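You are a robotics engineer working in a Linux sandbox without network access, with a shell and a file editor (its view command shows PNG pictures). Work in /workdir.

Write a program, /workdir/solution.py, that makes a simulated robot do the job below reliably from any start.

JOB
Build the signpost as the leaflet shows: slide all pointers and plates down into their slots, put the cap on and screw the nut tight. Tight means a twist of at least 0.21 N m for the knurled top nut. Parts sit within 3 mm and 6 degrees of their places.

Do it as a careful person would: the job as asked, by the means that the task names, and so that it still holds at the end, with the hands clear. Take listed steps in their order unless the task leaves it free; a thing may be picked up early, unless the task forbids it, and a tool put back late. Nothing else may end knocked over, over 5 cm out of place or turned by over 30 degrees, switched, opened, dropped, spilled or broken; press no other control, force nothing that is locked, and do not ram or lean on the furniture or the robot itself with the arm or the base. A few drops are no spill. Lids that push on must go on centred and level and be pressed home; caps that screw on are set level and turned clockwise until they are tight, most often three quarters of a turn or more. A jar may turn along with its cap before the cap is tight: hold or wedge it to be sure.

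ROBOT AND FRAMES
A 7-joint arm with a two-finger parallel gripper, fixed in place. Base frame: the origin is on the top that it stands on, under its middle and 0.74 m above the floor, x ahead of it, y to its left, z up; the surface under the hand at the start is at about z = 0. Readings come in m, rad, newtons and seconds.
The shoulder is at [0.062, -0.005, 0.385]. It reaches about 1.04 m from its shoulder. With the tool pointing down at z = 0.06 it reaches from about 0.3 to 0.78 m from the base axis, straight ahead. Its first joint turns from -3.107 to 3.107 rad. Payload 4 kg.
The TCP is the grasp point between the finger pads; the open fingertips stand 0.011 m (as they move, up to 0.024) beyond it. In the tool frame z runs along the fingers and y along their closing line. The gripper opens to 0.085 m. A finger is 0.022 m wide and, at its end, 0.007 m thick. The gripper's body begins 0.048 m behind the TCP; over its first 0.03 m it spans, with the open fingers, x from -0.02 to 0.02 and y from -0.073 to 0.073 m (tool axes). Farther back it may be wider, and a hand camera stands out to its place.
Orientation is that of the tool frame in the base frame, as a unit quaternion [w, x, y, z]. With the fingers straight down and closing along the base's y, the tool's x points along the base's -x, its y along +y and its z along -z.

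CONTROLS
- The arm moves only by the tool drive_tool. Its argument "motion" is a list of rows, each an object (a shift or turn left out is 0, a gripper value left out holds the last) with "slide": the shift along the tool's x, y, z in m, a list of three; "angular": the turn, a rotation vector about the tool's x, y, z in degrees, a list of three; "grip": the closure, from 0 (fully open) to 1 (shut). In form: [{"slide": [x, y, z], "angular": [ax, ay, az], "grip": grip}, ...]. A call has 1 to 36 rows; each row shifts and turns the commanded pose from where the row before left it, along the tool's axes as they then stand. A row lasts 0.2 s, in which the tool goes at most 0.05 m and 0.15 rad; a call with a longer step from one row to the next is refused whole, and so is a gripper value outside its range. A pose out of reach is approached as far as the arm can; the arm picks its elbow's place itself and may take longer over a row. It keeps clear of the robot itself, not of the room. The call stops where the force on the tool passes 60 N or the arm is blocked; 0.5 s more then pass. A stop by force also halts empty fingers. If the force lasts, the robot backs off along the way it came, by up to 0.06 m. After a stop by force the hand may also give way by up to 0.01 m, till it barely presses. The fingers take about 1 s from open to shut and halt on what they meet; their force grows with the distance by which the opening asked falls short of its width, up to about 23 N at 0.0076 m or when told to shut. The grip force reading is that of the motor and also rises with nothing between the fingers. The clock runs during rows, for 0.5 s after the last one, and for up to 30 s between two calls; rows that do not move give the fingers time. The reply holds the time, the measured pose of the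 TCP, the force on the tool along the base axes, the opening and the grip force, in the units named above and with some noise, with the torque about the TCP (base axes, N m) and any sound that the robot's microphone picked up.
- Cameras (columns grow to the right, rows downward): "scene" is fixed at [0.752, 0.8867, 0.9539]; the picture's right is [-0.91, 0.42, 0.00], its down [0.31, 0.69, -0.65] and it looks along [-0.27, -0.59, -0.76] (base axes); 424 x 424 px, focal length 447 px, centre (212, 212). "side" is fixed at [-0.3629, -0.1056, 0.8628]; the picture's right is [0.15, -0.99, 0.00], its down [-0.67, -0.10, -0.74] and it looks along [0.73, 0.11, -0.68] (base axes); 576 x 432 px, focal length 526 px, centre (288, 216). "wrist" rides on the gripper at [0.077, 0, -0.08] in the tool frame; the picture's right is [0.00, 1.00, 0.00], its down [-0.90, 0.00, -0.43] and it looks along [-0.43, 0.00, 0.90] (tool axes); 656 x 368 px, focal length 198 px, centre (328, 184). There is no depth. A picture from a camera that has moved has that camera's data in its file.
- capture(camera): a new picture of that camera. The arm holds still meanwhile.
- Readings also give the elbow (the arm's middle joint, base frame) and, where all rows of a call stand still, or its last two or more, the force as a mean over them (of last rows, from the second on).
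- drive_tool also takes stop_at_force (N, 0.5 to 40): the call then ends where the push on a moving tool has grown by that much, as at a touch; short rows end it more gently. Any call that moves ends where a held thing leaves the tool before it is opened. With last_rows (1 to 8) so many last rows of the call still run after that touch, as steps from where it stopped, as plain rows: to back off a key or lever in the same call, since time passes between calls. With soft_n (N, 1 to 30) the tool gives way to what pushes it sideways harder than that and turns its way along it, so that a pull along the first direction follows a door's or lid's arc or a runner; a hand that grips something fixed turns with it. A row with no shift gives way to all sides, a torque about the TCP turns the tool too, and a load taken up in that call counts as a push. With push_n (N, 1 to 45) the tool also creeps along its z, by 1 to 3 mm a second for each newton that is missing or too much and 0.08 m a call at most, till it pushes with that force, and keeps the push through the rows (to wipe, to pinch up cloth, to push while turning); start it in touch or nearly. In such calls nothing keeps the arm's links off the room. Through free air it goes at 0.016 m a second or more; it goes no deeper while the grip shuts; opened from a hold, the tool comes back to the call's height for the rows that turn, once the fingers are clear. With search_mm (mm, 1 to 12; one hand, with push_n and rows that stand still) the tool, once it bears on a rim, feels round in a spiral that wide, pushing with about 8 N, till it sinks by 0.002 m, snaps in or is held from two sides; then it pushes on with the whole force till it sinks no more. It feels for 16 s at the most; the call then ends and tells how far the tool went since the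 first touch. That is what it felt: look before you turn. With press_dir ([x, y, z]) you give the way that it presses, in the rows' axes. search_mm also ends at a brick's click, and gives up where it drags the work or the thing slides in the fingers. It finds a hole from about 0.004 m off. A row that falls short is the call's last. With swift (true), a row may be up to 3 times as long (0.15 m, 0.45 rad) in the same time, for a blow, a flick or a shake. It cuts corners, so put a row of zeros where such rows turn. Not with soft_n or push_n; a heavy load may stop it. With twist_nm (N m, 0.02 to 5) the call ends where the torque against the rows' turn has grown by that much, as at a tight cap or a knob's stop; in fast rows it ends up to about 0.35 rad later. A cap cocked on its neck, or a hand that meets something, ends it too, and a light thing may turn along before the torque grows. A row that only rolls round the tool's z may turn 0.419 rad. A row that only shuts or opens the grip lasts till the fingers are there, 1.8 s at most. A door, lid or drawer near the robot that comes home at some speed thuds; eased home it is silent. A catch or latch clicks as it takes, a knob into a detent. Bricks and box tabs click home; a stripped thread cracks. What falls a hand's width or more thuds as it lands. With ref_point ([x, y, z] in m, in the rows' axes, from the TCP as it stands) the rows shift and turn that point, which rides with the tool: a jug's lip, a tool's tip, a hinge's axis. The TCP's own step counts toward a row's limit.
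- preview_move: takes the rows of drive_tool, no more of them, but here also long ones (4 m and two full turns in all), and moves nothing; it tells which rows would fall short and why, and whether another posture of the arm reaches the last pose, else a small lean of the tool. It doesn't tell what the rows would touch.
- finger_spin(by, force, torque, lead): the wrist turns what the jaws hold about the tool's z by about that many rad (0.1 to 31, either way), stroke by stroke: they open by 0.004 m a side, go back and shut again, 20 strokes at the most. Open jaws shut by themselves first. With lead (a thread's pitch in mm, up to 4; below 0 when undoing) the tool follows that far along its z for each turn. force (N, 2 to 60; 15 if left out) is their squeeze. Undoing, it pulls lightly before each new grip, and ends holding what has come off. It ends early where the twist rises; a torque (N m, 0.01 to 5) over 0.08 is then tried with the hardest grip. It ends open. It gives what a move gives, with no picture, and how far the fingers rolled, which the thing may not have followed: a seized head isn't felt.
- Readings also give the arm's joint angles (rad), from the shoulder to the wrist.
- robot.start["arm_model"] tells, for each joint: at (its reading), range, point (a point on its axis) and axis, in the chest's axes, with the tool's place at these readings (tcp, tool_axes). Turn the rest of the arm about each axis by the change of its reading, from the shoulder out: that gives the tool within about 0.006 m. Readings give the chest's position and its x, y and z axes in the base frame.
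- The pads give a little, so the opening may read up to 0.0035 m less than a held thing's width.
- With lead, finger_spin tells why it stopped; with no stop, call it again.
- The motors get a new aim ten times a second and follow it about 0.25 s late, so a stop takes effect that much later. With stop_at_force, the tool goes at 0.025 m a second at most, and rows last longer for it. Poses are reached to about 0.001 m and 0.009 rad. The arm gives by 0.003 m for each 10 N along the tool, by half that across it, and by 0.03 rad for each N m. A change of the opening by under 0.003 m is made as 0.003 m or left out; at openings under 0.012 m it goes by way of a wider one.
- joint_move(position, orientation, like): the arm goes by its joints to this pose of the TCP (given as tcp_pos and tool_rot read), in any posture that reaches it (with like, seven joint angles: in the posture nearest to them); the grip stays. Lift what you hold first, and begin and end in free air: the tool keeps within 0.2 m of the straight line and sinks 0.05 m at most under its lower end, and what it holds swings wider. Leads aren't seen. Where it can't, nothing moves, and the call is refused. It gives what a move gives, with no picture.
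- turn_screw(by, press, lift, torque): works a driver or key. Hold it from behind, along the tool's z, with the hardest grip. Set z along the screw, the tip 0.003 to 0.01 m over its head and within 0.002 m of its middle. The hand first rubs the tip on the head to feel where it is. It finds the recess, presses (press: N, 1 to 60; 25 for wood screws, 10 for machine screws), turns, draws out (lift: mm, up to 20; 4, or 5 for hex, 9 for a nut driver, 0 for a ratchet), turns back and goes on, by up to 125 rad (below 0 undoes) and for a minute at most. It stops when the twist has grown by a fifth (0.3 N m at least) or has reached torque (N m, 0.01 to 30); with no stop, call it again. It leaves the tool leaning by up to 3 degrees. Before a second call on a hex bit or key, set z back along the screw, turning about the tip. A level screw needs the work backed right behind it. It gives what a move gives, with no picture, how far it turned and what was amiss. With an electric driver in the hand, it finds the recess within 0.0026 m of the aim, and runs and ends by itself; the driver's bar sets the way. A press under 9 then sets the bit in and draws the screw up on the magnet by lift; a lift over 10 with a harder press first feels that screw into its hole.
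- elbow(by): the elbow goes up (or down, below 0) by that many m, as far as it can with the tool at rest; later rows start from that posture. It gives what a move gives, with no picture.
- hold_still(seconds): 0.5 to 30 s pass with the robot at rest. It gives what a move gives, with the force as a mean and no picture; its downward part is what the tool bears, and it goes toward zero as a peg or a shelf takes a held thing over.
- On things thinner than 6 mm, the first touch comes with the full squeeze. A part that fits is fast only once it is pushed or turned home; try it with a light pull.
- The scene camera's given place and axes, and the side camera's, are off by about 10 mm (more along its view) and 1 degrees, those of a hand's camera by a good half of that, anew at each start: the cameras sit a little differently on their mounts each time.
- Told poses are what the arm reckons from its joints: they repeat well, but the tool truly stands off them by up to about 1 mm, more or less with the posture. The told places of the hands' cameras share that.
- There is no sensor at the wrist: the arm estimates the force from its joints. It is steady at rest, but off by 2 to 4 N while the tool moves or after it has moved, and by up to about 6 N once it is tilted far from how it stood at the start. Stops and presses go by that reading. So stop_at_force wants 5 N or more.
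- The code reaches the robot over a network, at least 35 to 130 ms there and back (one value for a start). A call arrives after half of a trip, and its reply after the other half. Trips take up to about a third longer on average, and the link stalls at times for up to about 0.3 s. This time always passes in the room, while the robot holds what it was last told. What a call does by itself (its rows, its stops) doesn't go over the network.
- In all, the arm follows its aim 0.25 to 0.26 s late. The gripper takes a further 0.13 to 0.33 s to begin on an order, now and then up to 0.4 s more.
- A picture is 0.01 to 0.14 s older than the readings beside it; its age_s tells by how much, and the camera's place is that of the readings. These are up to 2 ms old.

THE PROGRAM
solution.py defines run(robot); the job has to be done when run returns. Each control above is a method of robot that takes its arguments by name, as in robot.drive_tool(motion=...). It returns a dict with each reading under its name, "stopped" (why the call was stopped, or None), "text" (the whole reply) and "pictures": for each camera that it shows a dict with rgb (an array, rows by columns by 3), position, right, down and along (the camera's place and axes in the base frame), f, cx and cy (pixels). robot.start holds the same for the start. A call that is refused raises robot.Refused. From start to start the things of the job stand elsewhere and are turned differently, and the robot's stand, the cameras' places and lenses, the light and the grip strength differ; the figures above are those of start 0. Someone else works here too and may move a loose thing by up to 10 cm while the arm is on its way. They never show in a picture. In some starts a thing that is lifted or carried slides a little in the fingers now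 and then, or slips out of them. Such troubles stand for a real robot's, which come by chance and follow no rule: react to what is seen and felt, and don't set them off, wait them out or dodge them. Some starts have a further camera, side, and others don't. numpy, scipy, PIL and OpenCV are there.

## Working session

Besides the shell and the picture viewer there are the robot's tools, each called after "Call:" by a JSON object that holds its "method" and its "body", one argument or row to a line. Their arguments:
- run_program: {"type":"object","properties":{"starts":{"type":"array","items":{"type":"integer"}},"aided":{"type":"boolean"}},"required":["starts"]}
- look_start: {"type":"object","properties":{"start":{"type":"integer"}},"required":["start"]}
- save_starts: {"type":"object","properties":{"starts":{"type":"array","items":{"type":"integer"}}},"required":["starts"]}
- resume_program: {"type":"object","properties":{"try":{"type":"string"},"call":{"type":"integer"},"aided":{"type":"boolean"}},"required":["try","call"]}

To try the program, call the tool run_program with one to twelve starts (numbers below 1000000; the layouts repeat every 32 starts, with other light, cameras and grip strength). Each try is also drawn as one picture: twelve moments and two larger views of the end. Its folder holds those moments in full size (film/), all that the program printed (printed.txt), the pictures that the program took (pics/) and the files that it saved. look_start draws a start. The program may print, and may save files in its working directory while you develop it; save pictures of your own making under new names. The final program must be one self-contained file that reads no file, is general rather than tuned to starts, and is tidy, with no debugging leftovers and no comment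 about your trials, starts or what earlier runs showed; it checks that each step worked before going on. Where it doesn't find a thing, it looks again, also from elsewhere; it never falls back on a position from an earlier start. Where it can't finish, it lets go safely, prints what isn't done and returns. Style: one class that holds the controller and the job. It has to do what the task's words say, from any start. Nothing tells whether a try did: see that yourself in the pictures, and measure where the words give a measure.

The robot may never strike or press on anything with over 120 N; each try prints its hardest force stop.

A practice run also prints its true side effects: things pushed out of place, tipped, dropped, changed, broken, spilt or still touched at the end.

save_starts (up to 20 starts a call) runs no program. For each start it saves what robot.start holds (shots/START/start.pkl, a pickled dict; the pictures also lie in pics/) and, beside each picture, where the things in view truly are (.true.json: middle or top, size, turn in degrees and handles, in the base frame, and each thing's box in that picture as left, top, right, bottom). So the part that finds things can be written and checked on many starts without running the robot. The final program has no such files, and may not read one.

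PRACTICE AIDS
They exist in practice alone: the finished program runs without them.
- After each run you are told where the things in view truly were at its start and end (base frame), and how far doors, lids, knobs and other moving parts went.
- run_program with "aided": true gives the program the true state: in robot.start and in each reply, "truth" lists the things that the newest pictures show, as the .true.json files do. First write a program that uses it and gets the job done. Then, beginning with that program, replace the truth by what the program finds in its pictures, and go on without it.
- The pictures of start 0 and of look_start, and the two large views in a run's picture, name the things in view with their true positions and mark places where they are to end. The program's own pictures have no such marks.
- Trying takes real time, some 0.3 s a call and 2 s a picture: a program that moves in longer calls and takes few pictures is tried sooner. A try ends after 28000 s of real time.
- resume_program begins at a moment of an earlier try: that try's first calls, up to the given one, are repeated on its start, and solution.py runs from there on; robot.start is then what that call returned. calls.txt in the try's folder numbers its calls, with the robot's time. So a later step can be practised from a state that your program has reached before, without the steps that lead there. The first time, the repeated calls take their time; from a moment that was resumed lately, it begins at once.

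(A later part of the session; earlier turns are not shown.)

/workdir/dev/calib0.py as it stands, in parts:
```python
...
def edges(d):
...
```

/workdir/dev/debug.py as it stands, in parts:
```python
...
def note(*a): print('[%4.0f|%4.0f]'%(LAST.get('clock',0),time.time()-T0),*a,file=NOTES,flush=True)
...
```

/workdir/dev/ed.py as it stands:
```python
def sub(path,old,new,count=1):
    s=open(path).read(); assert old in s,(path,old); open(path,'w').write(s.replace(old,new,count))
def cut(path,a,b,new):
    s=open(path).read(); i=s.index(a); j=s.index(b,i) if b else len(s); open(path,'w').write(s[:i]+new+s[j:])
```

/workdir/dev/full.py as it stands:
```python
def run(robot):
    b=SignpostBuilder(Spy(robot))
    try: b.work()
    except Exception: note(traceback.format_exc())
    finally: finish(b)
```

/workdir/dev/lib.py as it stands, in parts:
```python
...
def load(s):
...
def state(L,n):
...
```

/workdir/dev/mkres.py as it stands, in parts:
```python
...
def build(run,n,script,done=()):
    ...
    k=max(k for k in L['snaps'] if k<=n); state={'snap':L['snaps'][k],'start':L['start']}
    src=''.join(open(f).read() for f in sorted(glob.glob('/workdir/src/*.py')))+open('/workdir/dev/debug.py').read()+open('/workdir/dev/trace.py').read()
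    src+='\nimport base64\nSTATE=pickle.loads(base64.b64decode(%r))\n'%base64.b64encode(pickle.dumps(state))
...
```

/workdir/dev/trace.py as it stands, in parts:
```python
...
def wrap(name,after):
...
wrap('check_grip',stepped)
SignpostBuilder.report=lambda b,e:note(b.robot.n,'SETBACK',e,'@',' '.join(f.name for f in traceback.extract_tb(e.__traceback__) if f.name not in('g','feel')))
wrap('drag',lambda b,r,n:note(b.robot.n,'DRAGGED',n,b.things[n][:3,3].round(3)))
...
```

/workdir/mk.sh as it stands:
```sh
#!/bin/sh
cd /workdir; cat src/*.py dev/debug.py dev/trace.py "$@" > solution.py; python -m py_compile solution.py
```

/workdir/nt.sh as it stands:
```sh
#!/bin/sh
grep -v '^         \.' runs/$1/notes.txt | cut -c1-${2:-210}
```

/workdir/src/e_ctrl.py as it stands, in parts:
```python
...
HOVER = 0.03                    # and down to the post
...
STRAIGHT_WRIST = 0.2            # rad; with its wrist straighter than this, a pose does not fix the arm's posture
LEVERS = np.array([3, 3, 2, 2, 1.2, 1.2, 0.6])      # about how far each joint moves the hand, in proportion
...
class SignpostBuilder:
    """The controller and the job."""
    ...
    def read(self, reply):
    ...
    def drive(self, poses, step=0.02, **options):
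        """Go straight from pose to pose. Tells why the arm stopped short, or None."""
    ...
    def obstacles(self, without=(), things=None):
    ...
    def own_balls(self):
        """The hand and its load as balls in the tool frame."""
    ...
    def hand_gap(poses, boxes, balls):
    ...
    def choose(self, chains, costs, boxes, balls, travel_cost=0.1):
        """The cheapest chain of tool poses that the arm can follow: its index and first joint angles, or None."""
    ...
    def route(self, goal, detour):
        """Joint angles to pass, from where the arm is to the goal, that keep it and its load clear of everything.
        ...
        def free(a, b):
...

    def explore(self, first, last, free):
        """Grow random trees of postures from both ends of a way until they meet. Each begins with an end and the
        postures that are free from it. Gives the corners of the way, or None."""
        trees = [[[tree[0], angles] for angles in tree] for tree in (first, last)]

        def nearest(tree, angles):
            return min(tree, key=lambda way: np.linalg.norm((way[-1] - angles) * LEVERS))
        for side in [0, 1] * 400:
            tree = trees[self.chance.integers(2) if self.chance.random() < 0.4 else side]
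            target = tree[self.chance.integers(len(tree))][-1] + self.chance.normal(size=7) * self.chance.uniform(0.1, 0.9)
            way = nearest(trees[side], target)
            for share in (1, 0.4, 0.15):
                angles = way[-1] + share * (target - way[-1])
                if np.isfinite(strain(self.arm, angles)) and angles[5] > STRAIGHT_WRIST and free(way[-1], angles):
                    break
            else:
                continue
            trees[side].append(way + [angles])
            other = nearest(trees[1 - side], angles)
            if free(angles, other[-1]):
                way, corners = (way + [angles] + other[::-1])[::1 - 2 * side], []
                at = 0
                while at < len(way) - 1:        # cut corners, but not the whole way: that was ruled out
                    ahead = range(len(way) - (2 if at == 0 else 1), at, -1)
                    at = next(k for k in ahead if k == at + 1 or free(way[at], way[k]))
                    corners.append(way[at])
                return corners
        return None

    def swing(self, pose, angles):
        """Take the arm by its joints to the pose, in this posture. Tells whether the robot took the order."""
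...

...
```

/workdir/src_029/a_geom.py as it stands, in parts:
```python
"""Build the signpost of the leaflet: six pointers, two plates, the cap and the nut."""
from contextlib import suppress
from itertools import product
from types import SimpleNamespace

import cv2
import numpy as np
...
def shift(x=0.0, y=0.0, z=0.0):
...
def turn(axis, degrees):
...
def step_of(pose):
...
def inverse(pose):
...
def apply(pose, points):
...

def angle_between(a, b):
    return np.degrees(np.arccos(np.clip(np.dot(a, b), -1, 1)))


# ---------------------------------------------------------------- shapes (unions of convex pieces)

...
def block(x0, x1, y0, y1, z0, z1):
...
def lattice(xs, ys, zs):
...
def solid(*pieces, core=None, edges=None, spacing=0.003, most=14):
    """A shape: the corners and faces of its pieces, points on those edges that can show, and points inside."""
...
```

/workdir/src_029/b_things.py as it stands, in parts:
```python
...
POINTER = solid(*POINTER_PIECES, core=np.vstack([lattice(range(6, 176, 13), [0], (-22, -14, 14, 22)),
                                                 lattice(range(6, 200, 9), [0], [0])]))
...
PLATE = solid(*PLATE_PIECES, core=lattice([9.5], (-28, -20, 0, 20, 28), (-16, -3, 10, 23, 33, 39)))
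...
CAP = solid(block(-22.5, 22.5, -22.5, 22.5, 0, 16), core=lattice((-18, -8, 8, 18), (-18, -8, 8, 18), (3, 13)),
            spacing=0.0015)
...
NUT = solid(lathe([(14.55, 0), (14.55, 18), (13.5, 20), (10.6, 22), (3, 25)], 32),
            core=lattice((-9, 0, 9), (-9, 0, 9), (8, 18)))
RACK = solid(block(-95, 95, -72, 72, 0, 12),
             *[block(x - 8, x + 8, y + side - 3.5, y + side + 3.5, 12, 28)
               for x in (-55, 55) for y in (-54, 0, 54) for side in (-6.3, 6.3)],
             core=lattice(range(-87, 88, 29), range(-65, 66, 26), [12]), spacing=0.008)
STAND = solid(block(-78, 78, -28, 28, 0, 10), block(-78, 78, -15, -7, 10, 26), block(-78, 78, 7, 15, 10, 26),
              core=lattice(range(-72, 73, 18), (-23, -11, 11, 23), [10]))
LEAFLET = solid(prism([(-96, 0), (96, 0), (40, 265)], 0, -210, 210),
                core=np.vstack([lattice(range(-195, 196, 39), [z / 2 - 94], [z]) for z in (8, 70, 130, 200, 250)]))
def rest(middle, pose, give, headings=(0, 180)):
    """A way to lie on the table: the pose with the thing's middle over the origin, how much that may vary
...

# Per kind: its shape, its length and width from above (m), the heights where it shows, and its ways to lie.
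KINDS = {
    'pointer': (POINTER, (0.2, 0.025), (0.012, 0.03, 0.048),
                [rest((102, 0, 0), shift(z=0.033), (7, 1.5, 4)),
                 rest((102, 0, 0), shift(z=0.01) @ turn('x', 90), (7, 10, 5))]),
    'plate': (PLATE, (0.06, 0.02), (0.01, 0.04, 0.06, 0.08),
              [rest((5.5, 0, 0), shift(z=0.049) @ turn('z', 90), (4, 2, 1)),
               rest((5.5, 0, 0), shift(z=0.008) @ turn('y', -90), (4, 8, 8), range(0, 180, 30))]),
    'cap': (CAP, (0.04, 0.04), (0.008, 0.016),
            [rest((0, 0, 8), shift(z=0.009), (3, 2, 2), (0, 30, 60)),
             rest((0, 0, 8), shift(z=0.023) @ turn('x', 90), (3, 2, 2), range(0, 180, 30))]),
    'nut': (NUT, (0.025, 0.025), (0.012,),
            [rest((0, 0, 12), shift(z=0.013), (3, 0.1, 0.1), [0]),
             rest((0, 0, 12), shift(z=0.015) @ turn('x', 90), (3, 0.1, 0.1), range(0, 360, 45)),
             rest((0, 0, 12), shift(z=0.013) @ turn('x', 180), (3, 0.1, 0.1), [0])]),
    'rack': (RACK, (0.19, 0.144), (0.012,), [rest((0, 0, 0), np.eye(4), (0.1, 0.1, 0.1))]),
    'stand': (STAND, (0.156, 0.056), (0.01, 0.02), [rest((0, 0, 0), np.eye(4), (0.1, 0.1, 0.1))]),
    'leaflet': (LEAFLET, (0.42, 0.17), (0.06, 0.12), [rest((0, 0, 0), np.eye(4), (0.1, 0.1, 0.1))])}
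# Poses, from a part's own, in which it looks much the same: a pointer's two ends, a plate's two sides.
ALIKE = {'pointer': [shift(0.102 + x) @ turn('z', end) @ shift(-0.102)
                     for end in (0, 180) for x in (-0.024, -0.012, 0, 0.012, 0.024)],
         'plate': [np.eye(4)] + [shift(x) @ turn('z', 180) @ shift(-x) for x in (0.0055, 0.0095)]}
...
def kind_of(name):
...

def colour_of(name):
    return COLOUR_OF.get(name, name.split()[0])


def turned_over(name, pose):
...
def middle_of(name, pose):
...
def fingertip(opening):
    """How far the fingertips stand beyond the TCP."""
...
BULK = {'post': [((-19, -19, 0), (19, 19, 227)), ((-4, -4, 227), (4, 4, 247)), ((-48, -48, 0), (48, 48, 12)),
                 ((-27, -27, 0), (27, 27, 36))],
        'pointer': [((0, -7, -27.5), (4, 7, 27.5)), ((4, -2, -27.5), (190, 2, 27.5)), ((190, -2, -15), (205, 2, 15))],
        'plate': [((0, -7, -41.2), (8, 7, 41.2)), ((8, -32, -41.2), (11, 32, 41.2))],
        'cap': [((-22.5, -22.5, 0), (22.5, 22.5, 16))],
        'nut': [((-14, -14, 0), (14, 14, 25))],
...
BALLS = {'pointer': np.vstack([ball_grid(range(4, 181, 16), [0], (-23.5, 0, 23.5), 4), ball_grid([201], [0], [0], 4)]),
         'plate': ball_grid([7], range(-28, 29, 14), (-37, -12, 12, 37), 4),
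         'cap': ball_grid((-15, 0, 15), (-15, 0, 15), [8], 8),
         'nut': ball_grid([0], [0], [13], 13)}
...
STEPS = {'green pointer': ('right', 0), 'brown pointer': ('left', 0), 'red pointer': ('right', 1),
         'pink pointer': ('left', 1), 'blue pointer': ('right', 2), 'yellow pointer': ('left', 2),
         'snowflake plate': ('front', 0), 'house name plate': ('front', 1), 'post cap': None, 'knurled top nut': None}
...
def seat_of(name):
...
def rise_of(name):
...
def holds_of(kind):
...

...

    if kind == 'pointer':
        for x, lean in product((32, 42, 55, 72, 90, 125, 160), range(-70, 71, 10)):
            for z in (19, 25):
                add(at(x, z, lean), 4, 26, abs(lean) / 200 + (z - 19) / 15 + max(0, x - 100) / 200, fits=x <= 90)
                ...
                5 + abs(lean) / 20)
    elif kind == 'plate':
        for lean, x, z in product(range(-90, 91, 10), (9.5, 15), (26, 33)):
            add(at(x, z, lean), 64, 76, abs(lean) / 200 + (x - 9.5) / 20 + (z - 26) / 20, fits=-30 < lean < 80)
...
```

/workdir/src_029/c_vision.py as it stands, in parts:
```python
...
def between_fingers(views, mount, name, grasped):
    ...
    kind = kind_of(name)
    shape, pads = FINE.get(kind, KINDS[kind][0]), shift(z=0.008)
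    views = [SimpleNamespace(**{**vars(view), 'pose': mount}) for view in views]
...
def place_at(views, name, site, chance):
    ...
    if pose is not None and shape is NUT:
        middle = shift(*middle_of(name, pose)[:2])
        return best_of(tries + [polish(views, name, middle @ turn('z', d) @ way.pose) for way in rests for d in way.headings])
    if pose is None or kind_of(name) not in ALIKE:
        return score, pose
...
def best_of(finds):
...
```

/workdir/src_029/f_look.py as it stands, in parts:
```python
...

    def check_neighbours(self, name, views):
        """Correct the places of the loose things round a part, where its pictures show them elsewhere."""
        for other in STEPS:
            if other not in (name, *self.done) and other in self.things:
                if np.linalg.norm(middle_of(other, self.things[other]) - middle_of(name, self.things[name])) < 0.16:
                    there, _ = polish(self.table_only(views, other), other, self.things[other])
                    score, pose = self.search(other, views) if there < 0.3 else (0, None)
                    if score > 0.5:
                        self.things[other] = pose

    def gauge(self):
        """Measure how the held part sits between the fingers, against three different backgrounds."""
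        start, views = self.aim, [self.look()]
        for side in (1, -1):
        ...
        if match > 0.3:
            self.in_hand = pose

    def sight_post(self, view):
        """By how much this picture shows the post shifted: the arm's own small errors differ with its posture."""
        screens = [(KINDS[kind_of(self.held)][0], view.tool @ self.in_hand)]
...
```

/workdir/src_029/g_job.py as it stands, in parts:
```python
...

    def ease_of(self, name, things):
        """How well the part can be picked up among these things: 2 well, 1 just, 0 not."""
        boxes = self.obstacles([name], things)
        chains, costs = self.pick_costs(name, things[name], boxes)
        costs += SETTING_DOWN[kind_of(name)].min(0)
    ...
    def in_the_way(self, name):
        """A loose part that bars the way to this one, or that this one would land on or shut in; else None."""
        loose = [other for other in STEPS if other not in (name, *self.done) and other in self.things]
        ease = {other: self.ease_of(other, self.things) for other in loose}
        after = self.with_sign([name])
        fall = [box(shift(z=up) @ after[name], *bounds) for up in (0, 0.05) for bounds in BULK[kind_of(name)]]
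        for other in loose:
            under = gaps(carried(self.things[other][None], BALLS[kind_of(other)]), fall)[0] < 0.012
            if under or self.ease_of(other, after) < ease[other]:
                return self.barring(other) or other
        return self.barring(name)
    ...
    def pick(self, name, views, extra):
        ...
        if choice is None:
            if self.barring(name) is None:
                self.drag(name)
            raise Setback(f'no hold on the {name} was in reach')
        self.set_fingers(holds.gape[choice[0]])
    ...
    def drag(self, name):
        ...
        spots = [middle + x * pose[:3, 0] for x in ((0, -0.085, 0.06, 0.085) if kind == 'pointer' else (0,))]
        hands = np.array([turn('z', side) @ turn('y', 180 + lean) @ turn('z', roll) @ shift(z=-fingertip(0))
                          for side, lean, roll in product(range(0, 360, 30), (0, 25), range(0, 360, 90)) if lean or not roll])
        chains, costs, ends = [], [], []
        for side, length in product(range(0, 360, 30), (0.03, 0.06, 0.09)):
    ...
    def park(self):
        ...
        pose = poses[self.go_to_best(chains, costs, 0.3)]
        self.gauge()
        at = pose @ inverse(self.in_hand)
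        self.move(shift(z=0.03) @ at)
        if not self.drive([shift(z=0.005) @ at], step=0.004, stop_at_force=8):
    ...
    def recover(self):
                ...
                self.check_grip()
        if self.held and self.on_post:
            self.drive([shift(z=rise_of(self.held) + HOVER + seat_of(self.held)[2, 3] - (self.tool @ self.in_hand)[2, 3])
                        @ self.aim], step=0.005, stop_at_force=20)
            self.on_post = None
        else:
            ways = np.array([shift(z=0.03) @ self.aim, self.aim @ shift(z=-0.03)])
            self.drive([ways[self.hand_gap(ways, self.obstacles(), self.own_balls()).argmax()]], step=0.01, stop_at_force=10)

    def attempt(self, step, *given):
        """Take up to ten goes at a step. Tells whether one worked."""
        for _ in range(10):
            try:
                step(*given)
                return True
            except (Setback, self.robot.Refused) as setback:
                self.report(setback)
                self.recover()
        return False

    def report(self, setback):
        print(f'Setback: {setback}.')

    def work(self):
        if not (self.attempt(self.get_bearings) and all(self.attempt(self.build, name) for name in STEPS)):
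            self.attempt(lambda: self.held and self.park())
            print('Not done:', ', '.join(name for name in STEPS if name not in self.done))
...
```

```bash
cd /workdir && export OMP_NUM_THREADS=1 OPENBLAS_NUM_THREADS=1 && python - <<'E'
exec(open('dev/ed.py').read())
s=open('src/e_ctrl.py').read()
a=s.index("    def explore("); e=s.index("    def swing(")
s=s[:a]+'''    def explore(self, first, last, free):
        """Grow random trees of postures from both ends of a way until they meet. Each begins with an end and the
        postures that are free from it. Gives the corners of the way, at least two, or None."""
        trees = [[[end]] + [[end, angles] for angles in near] for end, *near in (first, last)]

        def nearest(tree, angles):
            return min(tree, key=lambda way: np.linalg.norm((way[-1] - angles) * LEVERS))
        for side in [0, 1] * 400:
            tree = trees[1 - side if self.chance.random() < 0.2 else side]
            target = self.chance.normal(tree[self.chance.integers(len(tree))][-1], self.chance.uniform(0.1, 0.9))
            way = nearest(trees[side], target)
            steps = (way[-1] + share * (target - way[-1]) for share in (1, 0.4, 0.15))
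            angles = next((step for step in steps if np.isfinite(strain(self.arm, step)) and step[5] > STRAIGHT_WRIST
                           and free(way[-1], step)), None)
            if angles is None:
                continue
            trees[side].append(way + [angles])
            other = nearest(trees[1 - side], angles)
            if free(angles, other[-1]):
                way = (way + [angles] + other[::-1])[::1 - 2 * side]
                for k in range(len(way) - 2, 0, -1):
                    if len(way) > 3 and free(way[k - 1], way[k + 1]):
                        del way[k]
                return way[1:]
        return None

'''+s[e:]
open('src/e_ctrl.py','w').write(s)
E
cat > dev/r2.py <<'E'
exec(open('/workdir/dev/lib.py').read())
L=pickle.load(open('/workdir/runs/029_start24/log.pkl','rb'))
for n in (565,568,508,531):
  for seed in range(3):
    b=state(L,n); b.chance=np.random.default_rng(seed)
    if b.held:
        b.tool=b.aim=L['snaps'][n+1]['tool']; ch,c,ps=b.parking_costs(b.held,b.hold_costs(b.held)[0])
    else:
        nm='knurled top nut'; ch,c=b.pick_costs(nm,b.things[nm],b.obstacles([nm])); c=c+b.hold_costs(nm)[0]; b.opening=.048
    k=b.choose(ch,c,b.obstacles(),b.own_balls(),.3)
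    for det in (False,True):
        t0=time.time(); r=b.route(k[1],det); print(n,b.held,'cost %.1f'%c[k[0]],det,r and len(r),'%.1fs'%(time.time()-t0),end=' | ')
    print()
E
python dev/r2.py
```

```text
565 knurled top nut cost 0.3 False 4 7.7s | 565 knurled top nut cost 0.3 True 3 2.0s | 
565 knurled top nut cost 0.3 False 4 5.5s | 565 knurled top nut cost 0.3 True 5 2.7s | 
565 knurled top nut cost 0.3 False 3 1.4s | 565 knurled top nut cost 0.3 True 5 4.0s | 
568 knurled top nut cost 0.3 False 3 1.3s | 568 knurled top nut cost 0.3 True 3 0.3s | 
568 knurled top nut cost 0.3 False 3 0.4s | 568 knurled top nut cost 0.3 True 5 0.3s | 
568 knurled top nut cost 0.3 False 3 1.6s | 568 knurled top nut cost 0.3 True 3 0.8s | 
508 None cost 5.9 False 5 0.9s | 508 None cost 5.9 True 3 1.6s | 
508 None cost 5.9 False 5 3.4s | 508 None cost 5.9 True 3 1.1s | 
508 None cost 5.9 False 3 0.6s | 508 None cost 5.9 True 3 1.2s | 
531 None cost 5.6 False 5 1.3s | 531 None cost 5.6 True 4 1.3s | 
531 None cost 5.6 False 5 2.6s | 531 None cost 5.6 True 4 5.3s | 
531 None cost 5.6 False 6 1.8s | 531 None cost 5.6 True 4 2.5s | 
```

```bash
cd /workdir && export OMP_NUM_THREADS=1 OPENBLAS_NUM_THREADS=1 && python - <<'E'
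exec(open('dev/ed.py').read())
sub('src/g_job.py','''    def ease_of(self, name, things):
        """How well the part can be picked up among these things: 2 well, 1 just, 0 not."""
        boxes = self.obstacles([name], things)
''','''    def ease_of(self, name, things, more=()):
        """How well the part can be picked up among these things and more boxes: 2 well, 1 just, 0 not."""
        boxes = self.obstacles([name], things) + list(more)
''')
sub('src/g_job.py','''        ease = {other: self.ease_of(other, self.things) for other in loose}
        after = self.with_sign([name])
        fall = [box(shift(z=up) @ after[name], *bounds) for up in (0, 0.05) for bounds in BULK[kind_of(name)]]
        for other in loose:
            under = gaps(carried(self.things[other][None], BALLS[kind_of(other)]), fall)[0] < 0.012
            if under or self.ease_of(other, after) < ease[other]:
''','''        after, bulk = self.with_sign([name]), np.array(BULK[kind_of(name)])
        fall = [box(shift(z=up) @ after[name], *bounds) for up in (0, 0.05) for bounds in bulk]
        berth = [box(after[name], low - 20, high + 20) for low, high in bulk]
        for other in loose:
            under = gaps(carried(self.things[other][None], BALLS[kind_of(other)]), fall)[0] < 0.012
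            if under or self.ease_of(other, after, berth) < self.ease_of(other, self.things):
''')
sub('src/g_job.py','''            if self.barring(name) is None:
                self.drag(name)
''','''            on_table = apply(self.things[name], np.vstack(shape.corners))[:, 2].min() < 0.005
            if on_table and self.barring(name) is None:
                self.drag(name)
''')
sub('src/g_job.py','''            self.gauge()
            seat, short = self.over_seat(name, 1)
''','''            if not self.gauge():
                break
            seat, short = self.over_seat(name, 1)
''')
sub('src/g_job.py','''Take up to ten goes at a step. Tells whether one worked."""
        for _ in range(10):''','''Take up to twenty goes at a step. Tells whether one worked."""
        for _ in range(20):''')
sub('src/f_look.py','''        """Measure how the held part sits between the fingers, against three different backgrounds."""''',
'''        """Measure how the held part sits between the fingers, against three different backgrounds.
        Tells whether it shows there, and still much as it was grasped."""''')
sub('src/f_look.py','''            self.in_hand = pose

''','''            self.in_hand = pose
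        return match > 0.3 and abs(step_of(pose @ inverse(self.grasped))[4]) < np.radians(12)

''')
E
grep -n "wrap('gauge'" dev/trace.py | cut -c1-80
(timeout 570 python dev/plan1.py 'range(0,32,2)' > tmp/p0.txt 2>&1 & timeout 570 python dev/plan1.py 'range(1,32,2)' > tmp/p1.txt 2>&1; wait); cat tmp/p0.txt tmp/p1.txt | sort -n | cut -c1-420
```

```text
40:wrap('gauge',lambda b,r:note(b.robot.n,' gauge',hs(kind_of(b.held),b.hold),'w
0 46s gre:[clear blue (x32 l-0*)park0](x42 l-0)75 bro:[clear pink (x90 l-0)park1](x55 l-20)100
1 60s bro:[clear snowf(x10 l-0)park1][clear house(x10 l-0)park0](x42 l-0)75 blu:(x55 l20)park0(x42 l-0)0
2 59s gre:[clear blue (x90 l-0*)park0][clear post (x0 l-0)park0](x42 l-0)75 pin:(x125 l50*)park0(x42 l-0)25
3 61s gre:[clear knurl(x0 l0)park0](x42 l-0)75 bro:[clear pink (x42 l20*)park0](x175 l15* edge)park3(x55 l30)50 yel:(x115 l-0* edge)park4(x125 l50*)park0(x42 l-0)0
4 45s gre:[clear pink (x160 l10*)park0](x42 l-0)75 blu:(x72 l-10*)park0(x42 l-0)0
5 60s gre:[clear post (x0 l-0)park0](x42 l10)75 pin:(x90 l20*)park0(x42 l-0)50 blu:(x115 l-0* edge)park3(x42 l40)0 knu:(x-5 l-14*)park0(x0 l-0)0
6 69s gre:[clear yello(x135 l-0* edge)park3][clear post (x0 l0)park1](x42 l10)75 bro:[clear knurl(x0 l0)park0](x135 l-0* edge)park2(x42 l40)0 red:(x75 l-0* edge)park5(x72 l20)park1(x42 l-0)25 yel:(x125 l40*)park1(x42 l-0)0
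7 63s yel:[clear house(x10 l-30*)park1](x55 l-20)0 sno:(x10 l-10*)park1(x15 l10)75 knu:(x-1 l-4*)park0(x0 l-0)0
8 54s gre:[clear red p(x90 l-0*)park1](x42 l-0)75 bro:[clear knurl(x0 l-0)park0](x42 l-0)75
9 54s gre:[clear red p(x72 l10*)park1](x32 l10)75 blu:(x2 l0* T)park8(x95 l-0* edge)park5(x42 l40)0 knu:(x-10 l-29*)park0(x0 l-0)0
10 46s pin:(x160 l60*)park0(x42 l-0)25
11 49s gre:[clear blue (x32 l-20)park1](x160 l-0*)park1(x42 l10)75
12 44s gre:[clear red p(x42 l-0)park1](x42 l10)75 blu:(x95 l-0* edge)park3(x55 l30)0
14 65s gre:[clear knurl(x0 l0)park0](x160 l40*)park1(x42 l10)75 red:(x95 l15* edge)park4(x90 l-0*)park0(x42 l-0)25 pin:(x95 l-0* edge)park2(x42 l40)0 blu:(x90 l-0)park0(x42 l-0)0
15 44s gre:[clear brown(x90 l10*)park1](x42 l-0)75 pin:(x90 l-0)park0(x42 l-0)25
16 66s gre:[clear blue (x90 l20*)park0](x95 l-0* edge)park4(x55 l30)50 red:(x35 l15* edge)park4(x55 l30)0 knu:(x-10 l-29*)park0(x0 l0)0
17 62s gre:[clear knurl(x0 l0)park0](x42 l-0)75 bro:[clear post (x0 l-0)park0](x72 l-10)100 blu:(x2 l0* T)park8(x95 l15* edge)park5(x32 l40)park0(x42 l-0)0
18 55s hou:(x10 l80*)park1(x15 l20)0 knu:(x1 l4*)park0(x0 l-0)0
19 67s gre:[clear knurl(x0 l-0)park0][clear blue (x90 l-10* tip)park1](x-3 l-60* edge)park1(x42 l-0)75 bro:(x2 l-0* T)park8(x95 l-0* edge)park3(x55 l30)0 red:(x90 l20)park1(x42 l-0)25
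```

```bash
cd /workdir && export OMP_NUM_THREADS=1 OPENBLAS_NUM_THREADS=1 && (timeout 570 python dev/plan1.py 'range(20,32,2)' > tmp/p0.txt 2>&1 & timeout 570 python dev/plan1.py 'range(21,32,2)' > tmp/p1.txt 2>&1; wait); cat tmp/p0.txt tmp/p1.txt | sort -n | cut -c1-420; ./nt.sh 029_start24 150 | grep -E 'knur' | head -5; grep -h -A1 'knurled' runs/029_start24/notes.txt | head -3
```

```text
20 54s gre:[clear brown(x90 l-0*)park1](x42 l10)75 red:(x90 l-0* tip)park0(x42 l-0)25 yel:(x55 l30* edge)park3(x42 l40)0
21 60s gre:[clear post (x0 l-0)park0](x42 l-0)75 bro:[clear pink (x42 l-0*)park1](x55 l-20)100 blu:(x125 l50*)park1(x42 l-0)0
22 53s gre:[clear red p(x32 l-0)park0](x72 l-30)100 pin:(x55 l-50)park1(x42 l-0)25 blu:(x90 l-10* tip)park0(x42 l-0)0
23 65s gre:[clear knurl(x5 l14*)park0](x160 l30*)park0(x42 l10)75 bro:[clear pink (x32 l-20)park1](x55 l50)0
24 55s gre:[clear blue (x90 l-0)park0](x42 l-0)75 bro:[clear knurl(x-3 l-7*)park0](x42 l-0)75 pin:(x125 l40*)park0(x42 l-0)25 yel:(x95 l-0* edge)park5(x32 l40)park0(x42 l-0)0
25 59s gre:[clear post (x0 l-0)park0](x42 l-0)75 bro:[clear yello(x95 l-0* edge)park4](x42 l-0)75 knu:(x10 l30*)park0(x0 l0)0
26 72s gre:[clear blue (x32 l-0)park0](x55 l-40*)park1(x42 l-0)75 red:[clear knurl(x12 l38*)park0](x72 l-30)50 yel:(x72 l20*)park0(x42 l-0)0
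27 62s gre:[clear yello(x42 l-10)park0][clear post (x0 l-0)park0](x42 l10)75 pin:(x125 l10*)park0(x42 l-0)25
28 51s red:(x42 l-40)park0(x42 l-0)25 knu:(x1 l4*)park0(x0 l0)0
29 59s gre:[clear post (x0 l-0)park1](x125 l20*)park0(x42 l10)75 bro:(x90 l20*)park0(x55 l-20)100 pin:(x90 l10*)park0(x55 l-20)50
30 42s 
31 58s red:[clear blue (x55 l-40*)park0][clear post (x-0 l-0)park0][clear knurl(x-4 l-11*)park1](x42 l-0)25
[ 918|1764] 508 locate knurled top nut d[ 1  0 -1] yaw-0 tilt0/0 0.8 
[ 936|1787] 516 locate knurled top nut d[1 0 0] yaw-0 tilt0/0 0.82 
[ 946|1798] 522 SETBACK the hand met something on its way to the knurled top nut @ attempt build fetch pick
[ 969|1825] 531 locate knurled top nut d[ 1  0 -1] yaw-0 tilt0/0 0.83 
[ 999|1860] 543 locate knurled top nut d[ 1  0 -1] yaw-0 tilt0/0 0.82 
[ 918|1764] 508 locate knurled top nut d[ 1  0 -1] yaw-0 tilt0/0 0.8 
[ 921|1768] 509 SETBACK no clear way for the arm @ attempt build fetch pick go_to_best
[ 936|1787] 516 locate knurled top nut d[1 0 0] yaw-0 tilt0/0 0.82 
```

```bash
cd /workdir && awk 'length>120{print FILENAME":"FNR": "$0}' src/*.py; cat src/*.py > /tmp/all.py; python - <<'E'
import ast,re
s=open('/tmp/all.py').read(); t=ast.parse(s)
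names=[n.name for n in ast.walk(t) if isinstance(n,ast.FunctionDef)]+[x.id for n in t.body if isinstance(n,ast.Assign) for x in n.targets if isinstance(x,ast.Name)]
print([n for n in names if len(re.findall(r'\b'+n+r'\b',s))<2])
print([n for n in names if len(re.findall(r'\b'+n+r'\b',s))==2])
E
python -m pyflakes /tmp/all.py 2>&1 | head
```

```text
src/b_things.py:41: CAP_RIM = solid(block(-22.5, 22.5, -22.5, 22.5, 0, 16), edges=block(-19.5, 19.5, -19.5, 19.5, 0, 1)[1][:4], spacing=0.0015)
src/b_things.py:253:     return SimpleNamespace(**dict(zip(('grip', 'width', 'gape', 'cost', 'spare', 'tipped', 'fits'), map(np.array, zip(*rows)))))
src/c_vision.py:304:     return share * np.sqrt(cv2.contourArea(cv2.convexHull(pixels.astype(np.float32))) + 0.5 * np.ptp(pixels, axis=0).max())
src/c_vision.py:444:         return best_of(tries + [polish(views, name, middle @ turn('z', d) @ way.pose) for way in rests for d in way.headings])
src/c_vision.py:447:     tries, near = [polish(views, name, pose @ other) for other in ALIKE[kind_of(name)]], best_views(views, shape, pose, 3)
src/e_ctrl.py:140:             exact, miss = settle(self.arm, chains[indices[index]].reshape(-1, 4, 4), angles[index, posture].reshape(-1, 7))
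src/f_look.py:148:         if pose is not None and kind_of(name) in ('pointer', 'plate', 'cap') and self.right_way_up(name, views, pose) < 0:
src/f_look.py:169:         marks = apply(self.post, lattice((-300, 300), (-170, 130), [0])) + self.chance.uniform(-0.04, 0.04, 3) * [1, 1, 0]
src/f_look.py:222:             aside = np.array([shift(z=0.008) @ start @ shift(0.4 * side * y, side * y) for y in (0.035, 0.02, 0.008, 0)])
src/g_job.py:106:         loose.sort(key=lambda other: np.linalg.norm(middle_of(other, self.things[other]) - middle_of(name, self.things[name])))
src/g_job.py:152:                 self.things[name] = shift(*middle_of(name, last)[:2]) @ turn('z', heading(last)) @ KINDS[kind_of(name)][3][0].pose
src/g_job.py:207:                           for side, lean, roll in product(range(0, 360, 30), (0, 25), range(0, 360, 90)) if lean or not roll])
src/g_job.py:211:             room = self.hand_gap(np.array([shift(*share * way) @ pose for share in (0, 0.3, 0.6, 1)]), others, BALLS[kind])
src/g_job.py:414:             self.drive([shift(z=rise_of(self.held) + HOVER + seat_of(self.held)[2, 3] - (self.tool @ self.in_hand)[2, 3])
src/g_job.py:419:             self.drive([ways[self.hand_gap(ways, self.obstacles(), self.own_balls()).argmax()]], step=0.01, stop_at_force=10)
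['angle_between', '__init__']
['edge_points', 'post_shape', 'finger_outlines', 'holds_of', 'brown_lettering', 'profiles', 'post_sites', 'climb', 'between_fingers', 'hole_shown', 'top_heaviness', 'stance_costs', 'room_at', 'route', 'explore', 'get_clear', 'find_post', 'inspect_post', 'refine_post', 'right_way_up', 'check_neighbours', 'sight_post', 'height_on_post', 'sight_cost', 'working_costs', 'in_the_way', 'parking_costs', 'squared', 'drag', 'fetch', 'make_way', 'feel_in', 'fit_in', 'press_down', 'send_home', 'get_bearings', 'build', 'recover', 'report', 'mark_errors', 'raised', 'SLOT_AT', 'SLOT_FLOOR', 'CAP', 'RACK', 'STAND', 'LEAFLET', 'COLOUR_OF', 'POST_FOOT', 'BENCH_TOP', 'WORDS', 'SURVEY_ORDER', 'CAP_SEAT', 'COLOURS', 'ENGAGED']
python3.13: No module named pyflakes
```

```bash
cd /workdir && export OMP_NUM_THREADS=1 OPENBLAS_NUM_THREADS=1 && rm -rf src_030pre && cp -r src src_030pre && python - <<'E'
exec(open('dev/ed.py').read())
import re,glob
A,B,C,D,Ec,F,G=sorted(glob.glob('src/*.py'))
sub(A,'''from contextlib import suppress
''','''from collections import namedtuple
from contextlib import suppress
''')
sub(A,'''def angle_between(a, b):
    return np.degrees(np.arccos(np.clip(np.dot(a, b), -1, 1)))


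''','')
sub(A,'''"""Build the signpost of the leaflet: six pointers, two plates, the cap and the nut."""''',
'''"""Build the signpost of the leaflet: six pointers, two plates, the cap and the nut.

The hand's camera finds the post and the parts by their colours and edges. Each part is measured from close by,
grasped, measured again between the fingers, felt into its place and then checked there. A part that lies badly is
set down and grasped anew, and one that is in the way is moved first. After a setback the step starts over.
"""''')
# kinds as named tuples
s=open(B).read()
a=s.index("# Per kind: its shape"); e=s.index("# Poses, from a part's own")
s=s[:a]+'''# Per kind: its shape, its length and width from above (m), the heights where it shows, and its ways to lie.
Kind = namedtuple('Kind', 'shape size levels rests')
STANDING = [rest((0, 0, 0), np.eye(4), (0.1, 0.1, 0.1))]
KINDS = {
    'pointer': Kind(POINTER, (0.2, 0.025), (0.012, 0.03, 0.048),
                    [rest((102, 0, 0), shift(z=0.033), (7, 1.5, 4)),
                     rest((102, 0, 0), shift(z=0.01) @ turn('x', 90), (7, 10, 5))]),
    'plate': Kind(PLATE, (0.06, 0.02), (0.01, 0.04, 0.06, 0.08),
                  [rest((5.5, 0, 0), shift(z=0.049) @ turn('z', 90), (4, 2, 1)),
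                   rest((5.5, 0, 0), shift(z=0.008) @ turn('y', -90), (4, 8, 8), range(0, 180, 30))]),
    'cap': Kind(CAP, (0.04, 0.04), (0.008, 0.016),
                [rest((0, 0, 8), shift(z=0.009), (3, 2, 2), (0, 30, 60)),
                 rest((0, 0, 8), shift(z=0.023) @ turn('x', 90), (3, 2, 2), range(0, 180, 30))]),
    'nut': Kind(NUT, (0.025, 0.025), (0.012,),
                [rest((0, 0, 12), shift(z=0.013), (3, 0.1, 0.1), [0]),
                 rest((0, 0, 12), shift(z=0.015) @ turn('x', 90), (3, 0.1, 0.1), range(0, 360, 45)),
                 rest((0, 0, 12), shift(z=0.013) @ turn('x', 180), (3, 0.1, 0.1), [0])]),
    'rack': Kind(RACK, (0.19, 0.144), (0.012,), STANDING),
    'stand': Kind(STAND, (0.156, 0.056), (0.01, 0.02), STANDING),
    'leaflet': Kind(LEAFLET, (0.42, 0.17), (0.06, 0.12), STANDING)}
'''+s[e:]
open(B,'w').write(s)
for f in (B,C,D,Ec,F,G):
    s=open(f).read()
    s=re.sub(r"KINDS\[kind_of\(([\w.]+)\)\]\[3\]\[0\]",r"rest_of(\1)",s)
    s=re.sub(r"KINDS\[kind_of\(([\w.]+)\)\]\[0\]",r"shape_of(\1)",s)
    s=s.replace("KINDS[kind][0]","KINDS[kind].shape")
    open(f,'w').write(s)
sub(B,'''def colour_of(name):''','''def shape_of(name):
    return KINDS[kind_of(name)].shape


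def rest_of(name):
    """The thing's usual way to lie."""
    return KINDS[kind_of(name)].rests[0]


def colour_of(name):''')
sub(B,'''CAP_RIM = solid(block(-22.5, 22.5, -22.5, 22.5, 0, 16), edges=block(-19.5, 19.5, -19.5, 19.5, 0, 1)[1][:4], spacing=0.0015)''',
'''CAP_RIM = solid(block(-22.5, 22.5, -22.5, 22.5, 0, 16), edges=block(-19.5, 19.5, -19.5, 19.5, 0, 1)[1][:4],
                spacing=0.0015)''')
sub(B,'''    return SimpleNamespace(**dict(zip(('grip', 'width', 'gape', 'cost', 'spare', 'tipped', 'fits'), map(np.array, zip(*rows)))))


HOLDS =''','''    return Holds(*map(np.array, zip(*rows)))


Holds = namedtuple('Holds', 'grip width gape cost spare tipped fits')
HOLDS =''')
sub(B,'''    if kind == 'pointer':
        for x, lean in product((32, 42, 55, 72, 90, 125, 160), range(-70, 71, 10)):
''','''    if kind == 'pointer':                       # by its faces, the T's sides, its long edges, or the T's flange
        for x, lean in product((32, 42, 55, 72, 90, 125, 160), range(-70, 71, 10)):
''')
sub(B,'''    elif kind == 'plate':
''','''    elif kind == 'plate':                       # standing by its sides; lying by its sides or by the T's
''')
sub(C,'''    return share * np.sqrt(cv2.contourArea(cv2.convexHull(pixels.astype(np.float32))) + 0.5 * np.ptp(pixels, axis=0).max())''',
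'''    area = cv2.contourArea(cv2.convexHull(pixels.astype(np.float32)))
    return share * np.sqrt(area + 0.5 * np.ptp(pixels, axis=0).max())''')
sub(C,'''        middle = shift(*middle_of(name, pose)[:2])
        return best_of(tries + [polish(views, name, middle @ turn('z', d) @ way.pose) for way in rests for d in way.headings])
''','''        others = [turn('z', degrees) @ way.pose for way in rests for degrees in way.headings]
        return best_of(tries + [polish(views, name, shift(*middle_of(name, pose)[:2]) @ other) for other in others])
''')
sub(C,'''    tries, near = [polish(views, name, pose @ other) for other in ALIKE[kind_of(name)]], best_views(views, shape, pose, 3)
''','''    tries = [polish(views, name, pose @ other) for other in ALIKE[kind_of(name)]]
    near = best_views(views, shape, pose, 3)
''')
sub(Ec,'''            exact, miss = settle(self.arm, chains[indices[index]].reshape(-1, 4, 4), angles[index, posture].reshape(-1, 7))
''','''            exact, miss = settle(self.arm, np.vstack(chains[indices[index]]), np.vstack(angles[index, posture]))
''')
sub(F,'''        if pose is not None and kind_of(name) in ('pointer', 'plate', 'cap') and self.right_way_up(name, views, pose) < 0:
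            pose = turned_over(name, pose)
        return score, pose
''','''        two_ways = pose is not None and kind_of(name) in ('pointer', 'plate', 'cap')
        return score, turned_over(name, pose) if two_ways and self.right_way_up(name, views, pose) < 0 else pose
''')
sub(F,'''        marks = apply(self.post, lattice((-300, 300), (-170, 130), [0])) + self.chance.uniform(-0.04, 0.04, 3) * [1, 1, 0]
''','''        marks = apply(self.post @ shift(*self.chance.uniform(-0.04, 0.04, 2)), lattice((-300, 300), (-170, 130), [0]))
''')
sub(F,'''            aside = np.array([shift(z=0.008) @ start @ shift(0.4 * side * y, side * y) for y in (0.035, 0.02, 0.008, 0)])
''','''            aside = shift(z=0.008) @ start @ [shift(0.4 * y, y) for y in side * np.array([0.035, 0.02, 0.008, 0])]
''')
sub(F,'''            if other not in (name, *self.done) and other in self.things:
                if np.linalg.norm(middle_of(other, self.things[other]) - middle_of(name, self.things[name])) < 0.16:
                    there, _ = polish(self.table_only(views, other), other, self.things[other])
                    score, pose = self.search(other, views) if there < 0.3 else (0, None)
                    if score > 0.5:
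                        self.things[other] = pose
''','''            if self.apart(name, other) < 0.16:
                there, _ = polish(self.table_only(views, other), other, self.things[other])
                score, pose = self.search(other, views) if there < 0.3 else (0, None)
                if score > 0.5:
                    self.things[other] = pose
''')
sub(F,'''show them elsewhere."""
        for other in STEPS:
''','''show them elsewhere."""
        for other in self.loose(name):
''')
sub(F,'''    def check_neighbours(''','''    def loose(self, but):
        """The other parts that are known to lie about."""
        return [name for name in STEPS if name not in (but, *self.done) and name in self.things]

    def apart(self, name, other):
        return np.linalg.norm(middle_of(name, self.things[name]) - middle_of(other, self.things[other]))

    def check_neighbours(''')
sub(G,'''        loose = [other for other in STEPS if other not in (name, *self.done) and other in self.things]
        after, bulk''','''        after, bulk''')
sub(G,'''        for other in loose:
            under''','''        for other in self.loose(name):
            under''')
sub(G,'''        loose = [other for other in STEPS if other not in (name, *self.done) and other in self.things]
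        loose.sort(key=lambda other: np.linalg.norm(middle_of(other, self.things[other]) - middle_of(name, self.things[name])))
''','''        loose = sorted(self.loose(name), key=lambda other: self.apart(name, other))
''')
sub(G,'''        hands = np.array([turn('z', side) @ turn('y', 180 + lean) @ turn('z', roll) @ shift(z=-fingertip(0))
                          for side, lean, roll in product(range(0, 360, 30), (0, 25), range(0, 360, 90)) if lean or not roll])
''','''        leans = [(0, 0)] + [(25, roll) for roll in range(0, 360, 90)]
        hands = np.array([turn('z', side) @ turn('y', 180 + lean) @ turn('z', roll) @ shift(z=-fingertip(0))
                          for side in range(0, 360, 30) for lean, roll in leans])
''')
sub(G,'''            room = self.hand_gap(np.array([shift(*share * way) @ pose for share in (0, 0.3, 0.6, 1)]), others, BALLS[kind])
''','''            room = self.hand_gap([shift(*share * way) for share in (0, 0.3, 0.6, 1)] @ pose, others, BALLS[kind])
''')
s=open(G).read()
a=s.index("        if self.held and self.on_post:\n"); e=s.index("    def work(self):")
s=s[:a]+'''        if self.held and self.on_post:
            level = seat_of(self.held)[2, 3] + rise_of(self.held) + HOVER
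            self.drive([shift(z=level - (self.tool @ self.in_hand)[2, 3]) @ self.aim], step=0.005, stop_at_force=20)
            self.on_post = None
        else:
            ways = np.array([shift(z=0.03) @ self.aim, self.aim @ shift(z=-0.03)])
            gap = self.hand_gap(ways, self.obstacles(), self.own_balls())
            self.drive([ways[gap.argmax()]], step=0.01, stop_at_force=10)

    def attempt(self, step, *given):
        """Take up to twenty goes at a step. Tells whether one worked."""
        for _ in range(20):
            try:
                step(*given)
                return True
            except (Setback, self.robot.Refused) as setback:
                print(f'Setback: {setback}.')
                self.recover()
        return False

'''+s[e:]
s=s.replace('''    def work(self):
''','''    def work(self):
        """The whole job. If a step fails for good, set down what is in the hand and tell what is left."""
''')
open(G,'w').write(s)
sub('dev/trace.py',"SignpostBuilder.report=lambda b,e:note(b.robot.n,'SETBACK',e,'@',' '.join(f.name for f in traceback.extract_tb(e.__traceback__) if f.name not in('g','feel')))",
"""_rec=SignpostBuilder.recover
def rec(b):
    import sys; e=sys.exc_info()[1]
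    note(b.robot.n,'SETBACK',str(e).replace('; the commanded pose is now the measured one',''),'@',' '.join(f.name for f in traceback.extract_tb(e.__traceback__) if f.name not in('g','feel','attempt'))); _rec(b)
SignpostBuilder.recover=rec
wrap('explore',lambda b,r,*a:note(b.robot.n,'  explored',r and len(r)))""")
open('dev/debug.py','a').write("\ndef angle_between(a,b): return np.degrees(np.arccos(np.clip(np.dot(a,b),-1,1)))\n")
open('dev/lib.py','a').write("\ndef angle_between(a,b): return np.degrees(np.arccos(np.clip(np.dot(a,b),-1,1)))\n")
E
awk 'length>120{print FILENAME":"FNR": "$0}' src/*.py; python dev/r2.py | head -3; python dev/lev4.py '029_start19' 'pointer cap nut plate' 0 | head -5; python dev/plan1.py '[24]'
```

```text
565 knurled top nut cost 0.3 False 4 7.5s | 565 knurled top nut cost 0.3 True 3 2.0s | 
565 knurled top nut cost 0.3 False 4 5.7s | 565 knurled top nut cost 0.3 True 5 2.9s | 
565 knurled top nut cost 0.3 False 3 1.1s | 565 knurled top nut cost 0.3 True 5 3.6s | 
029_start19 41 brown  0.54 d[-2  0 -1] yaw-2 tilt81/83 up 0.18 1s
029_start19 77 green  0.75 d[ 0 -2 -1] yaw-1 tilt0/0 up 0.21 1s
029_start19 145 brown  0.71 d[-1 -1  1] yaw-1 tilt82/83 up 0.30 1s
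029_start19 184 brown  0.80 d[0 1 0] yaw-0 tilt0/0 up 0.28 1s
029_start19 303 red po 0.80 d[ 0 -2 -1] yaw0 tilt1/0 up 0.26 1s
24 55s gre:[clear blue (x90 l-0)park0](x42 l-0)75 bro:[clear knurl(x-3 l-7*)park0](x42 l-0)75 pin:(x125 l40*)park0(x42 l-0)25 yel:(x95 l-0* edge)park5(x32 l40)park0(x42 l-0)0Traceback (most recent call last):
  File "/workdir/dev/lev4.py", line 20, in <module>
    print(d[14:],n,name[:6],'%.2f'%sc,versus(b,name,P),extra,'%.0fs'%(time.time()-t0),flush=True)
    ~~~~~^^^^^^^^^^^^^^^^^^^^^^^^^^^^^^^^^^^^^^^^^^^^^^^^^^^^^^^^^^^^^^^^^^^^^^^^^^^^^^^^^^^^^^^^
BrokenPipeError: [Errno 32] Broken pipe
Exception ignored on flushing sys.stdout:
BrokenPipeError: [Errno 32] Broken pipe
```

```bash
cd /workdir && ./mk.sh dev/full.py && rm -rf src_030 && cp -r src src_030
```

```text
(no output)
```

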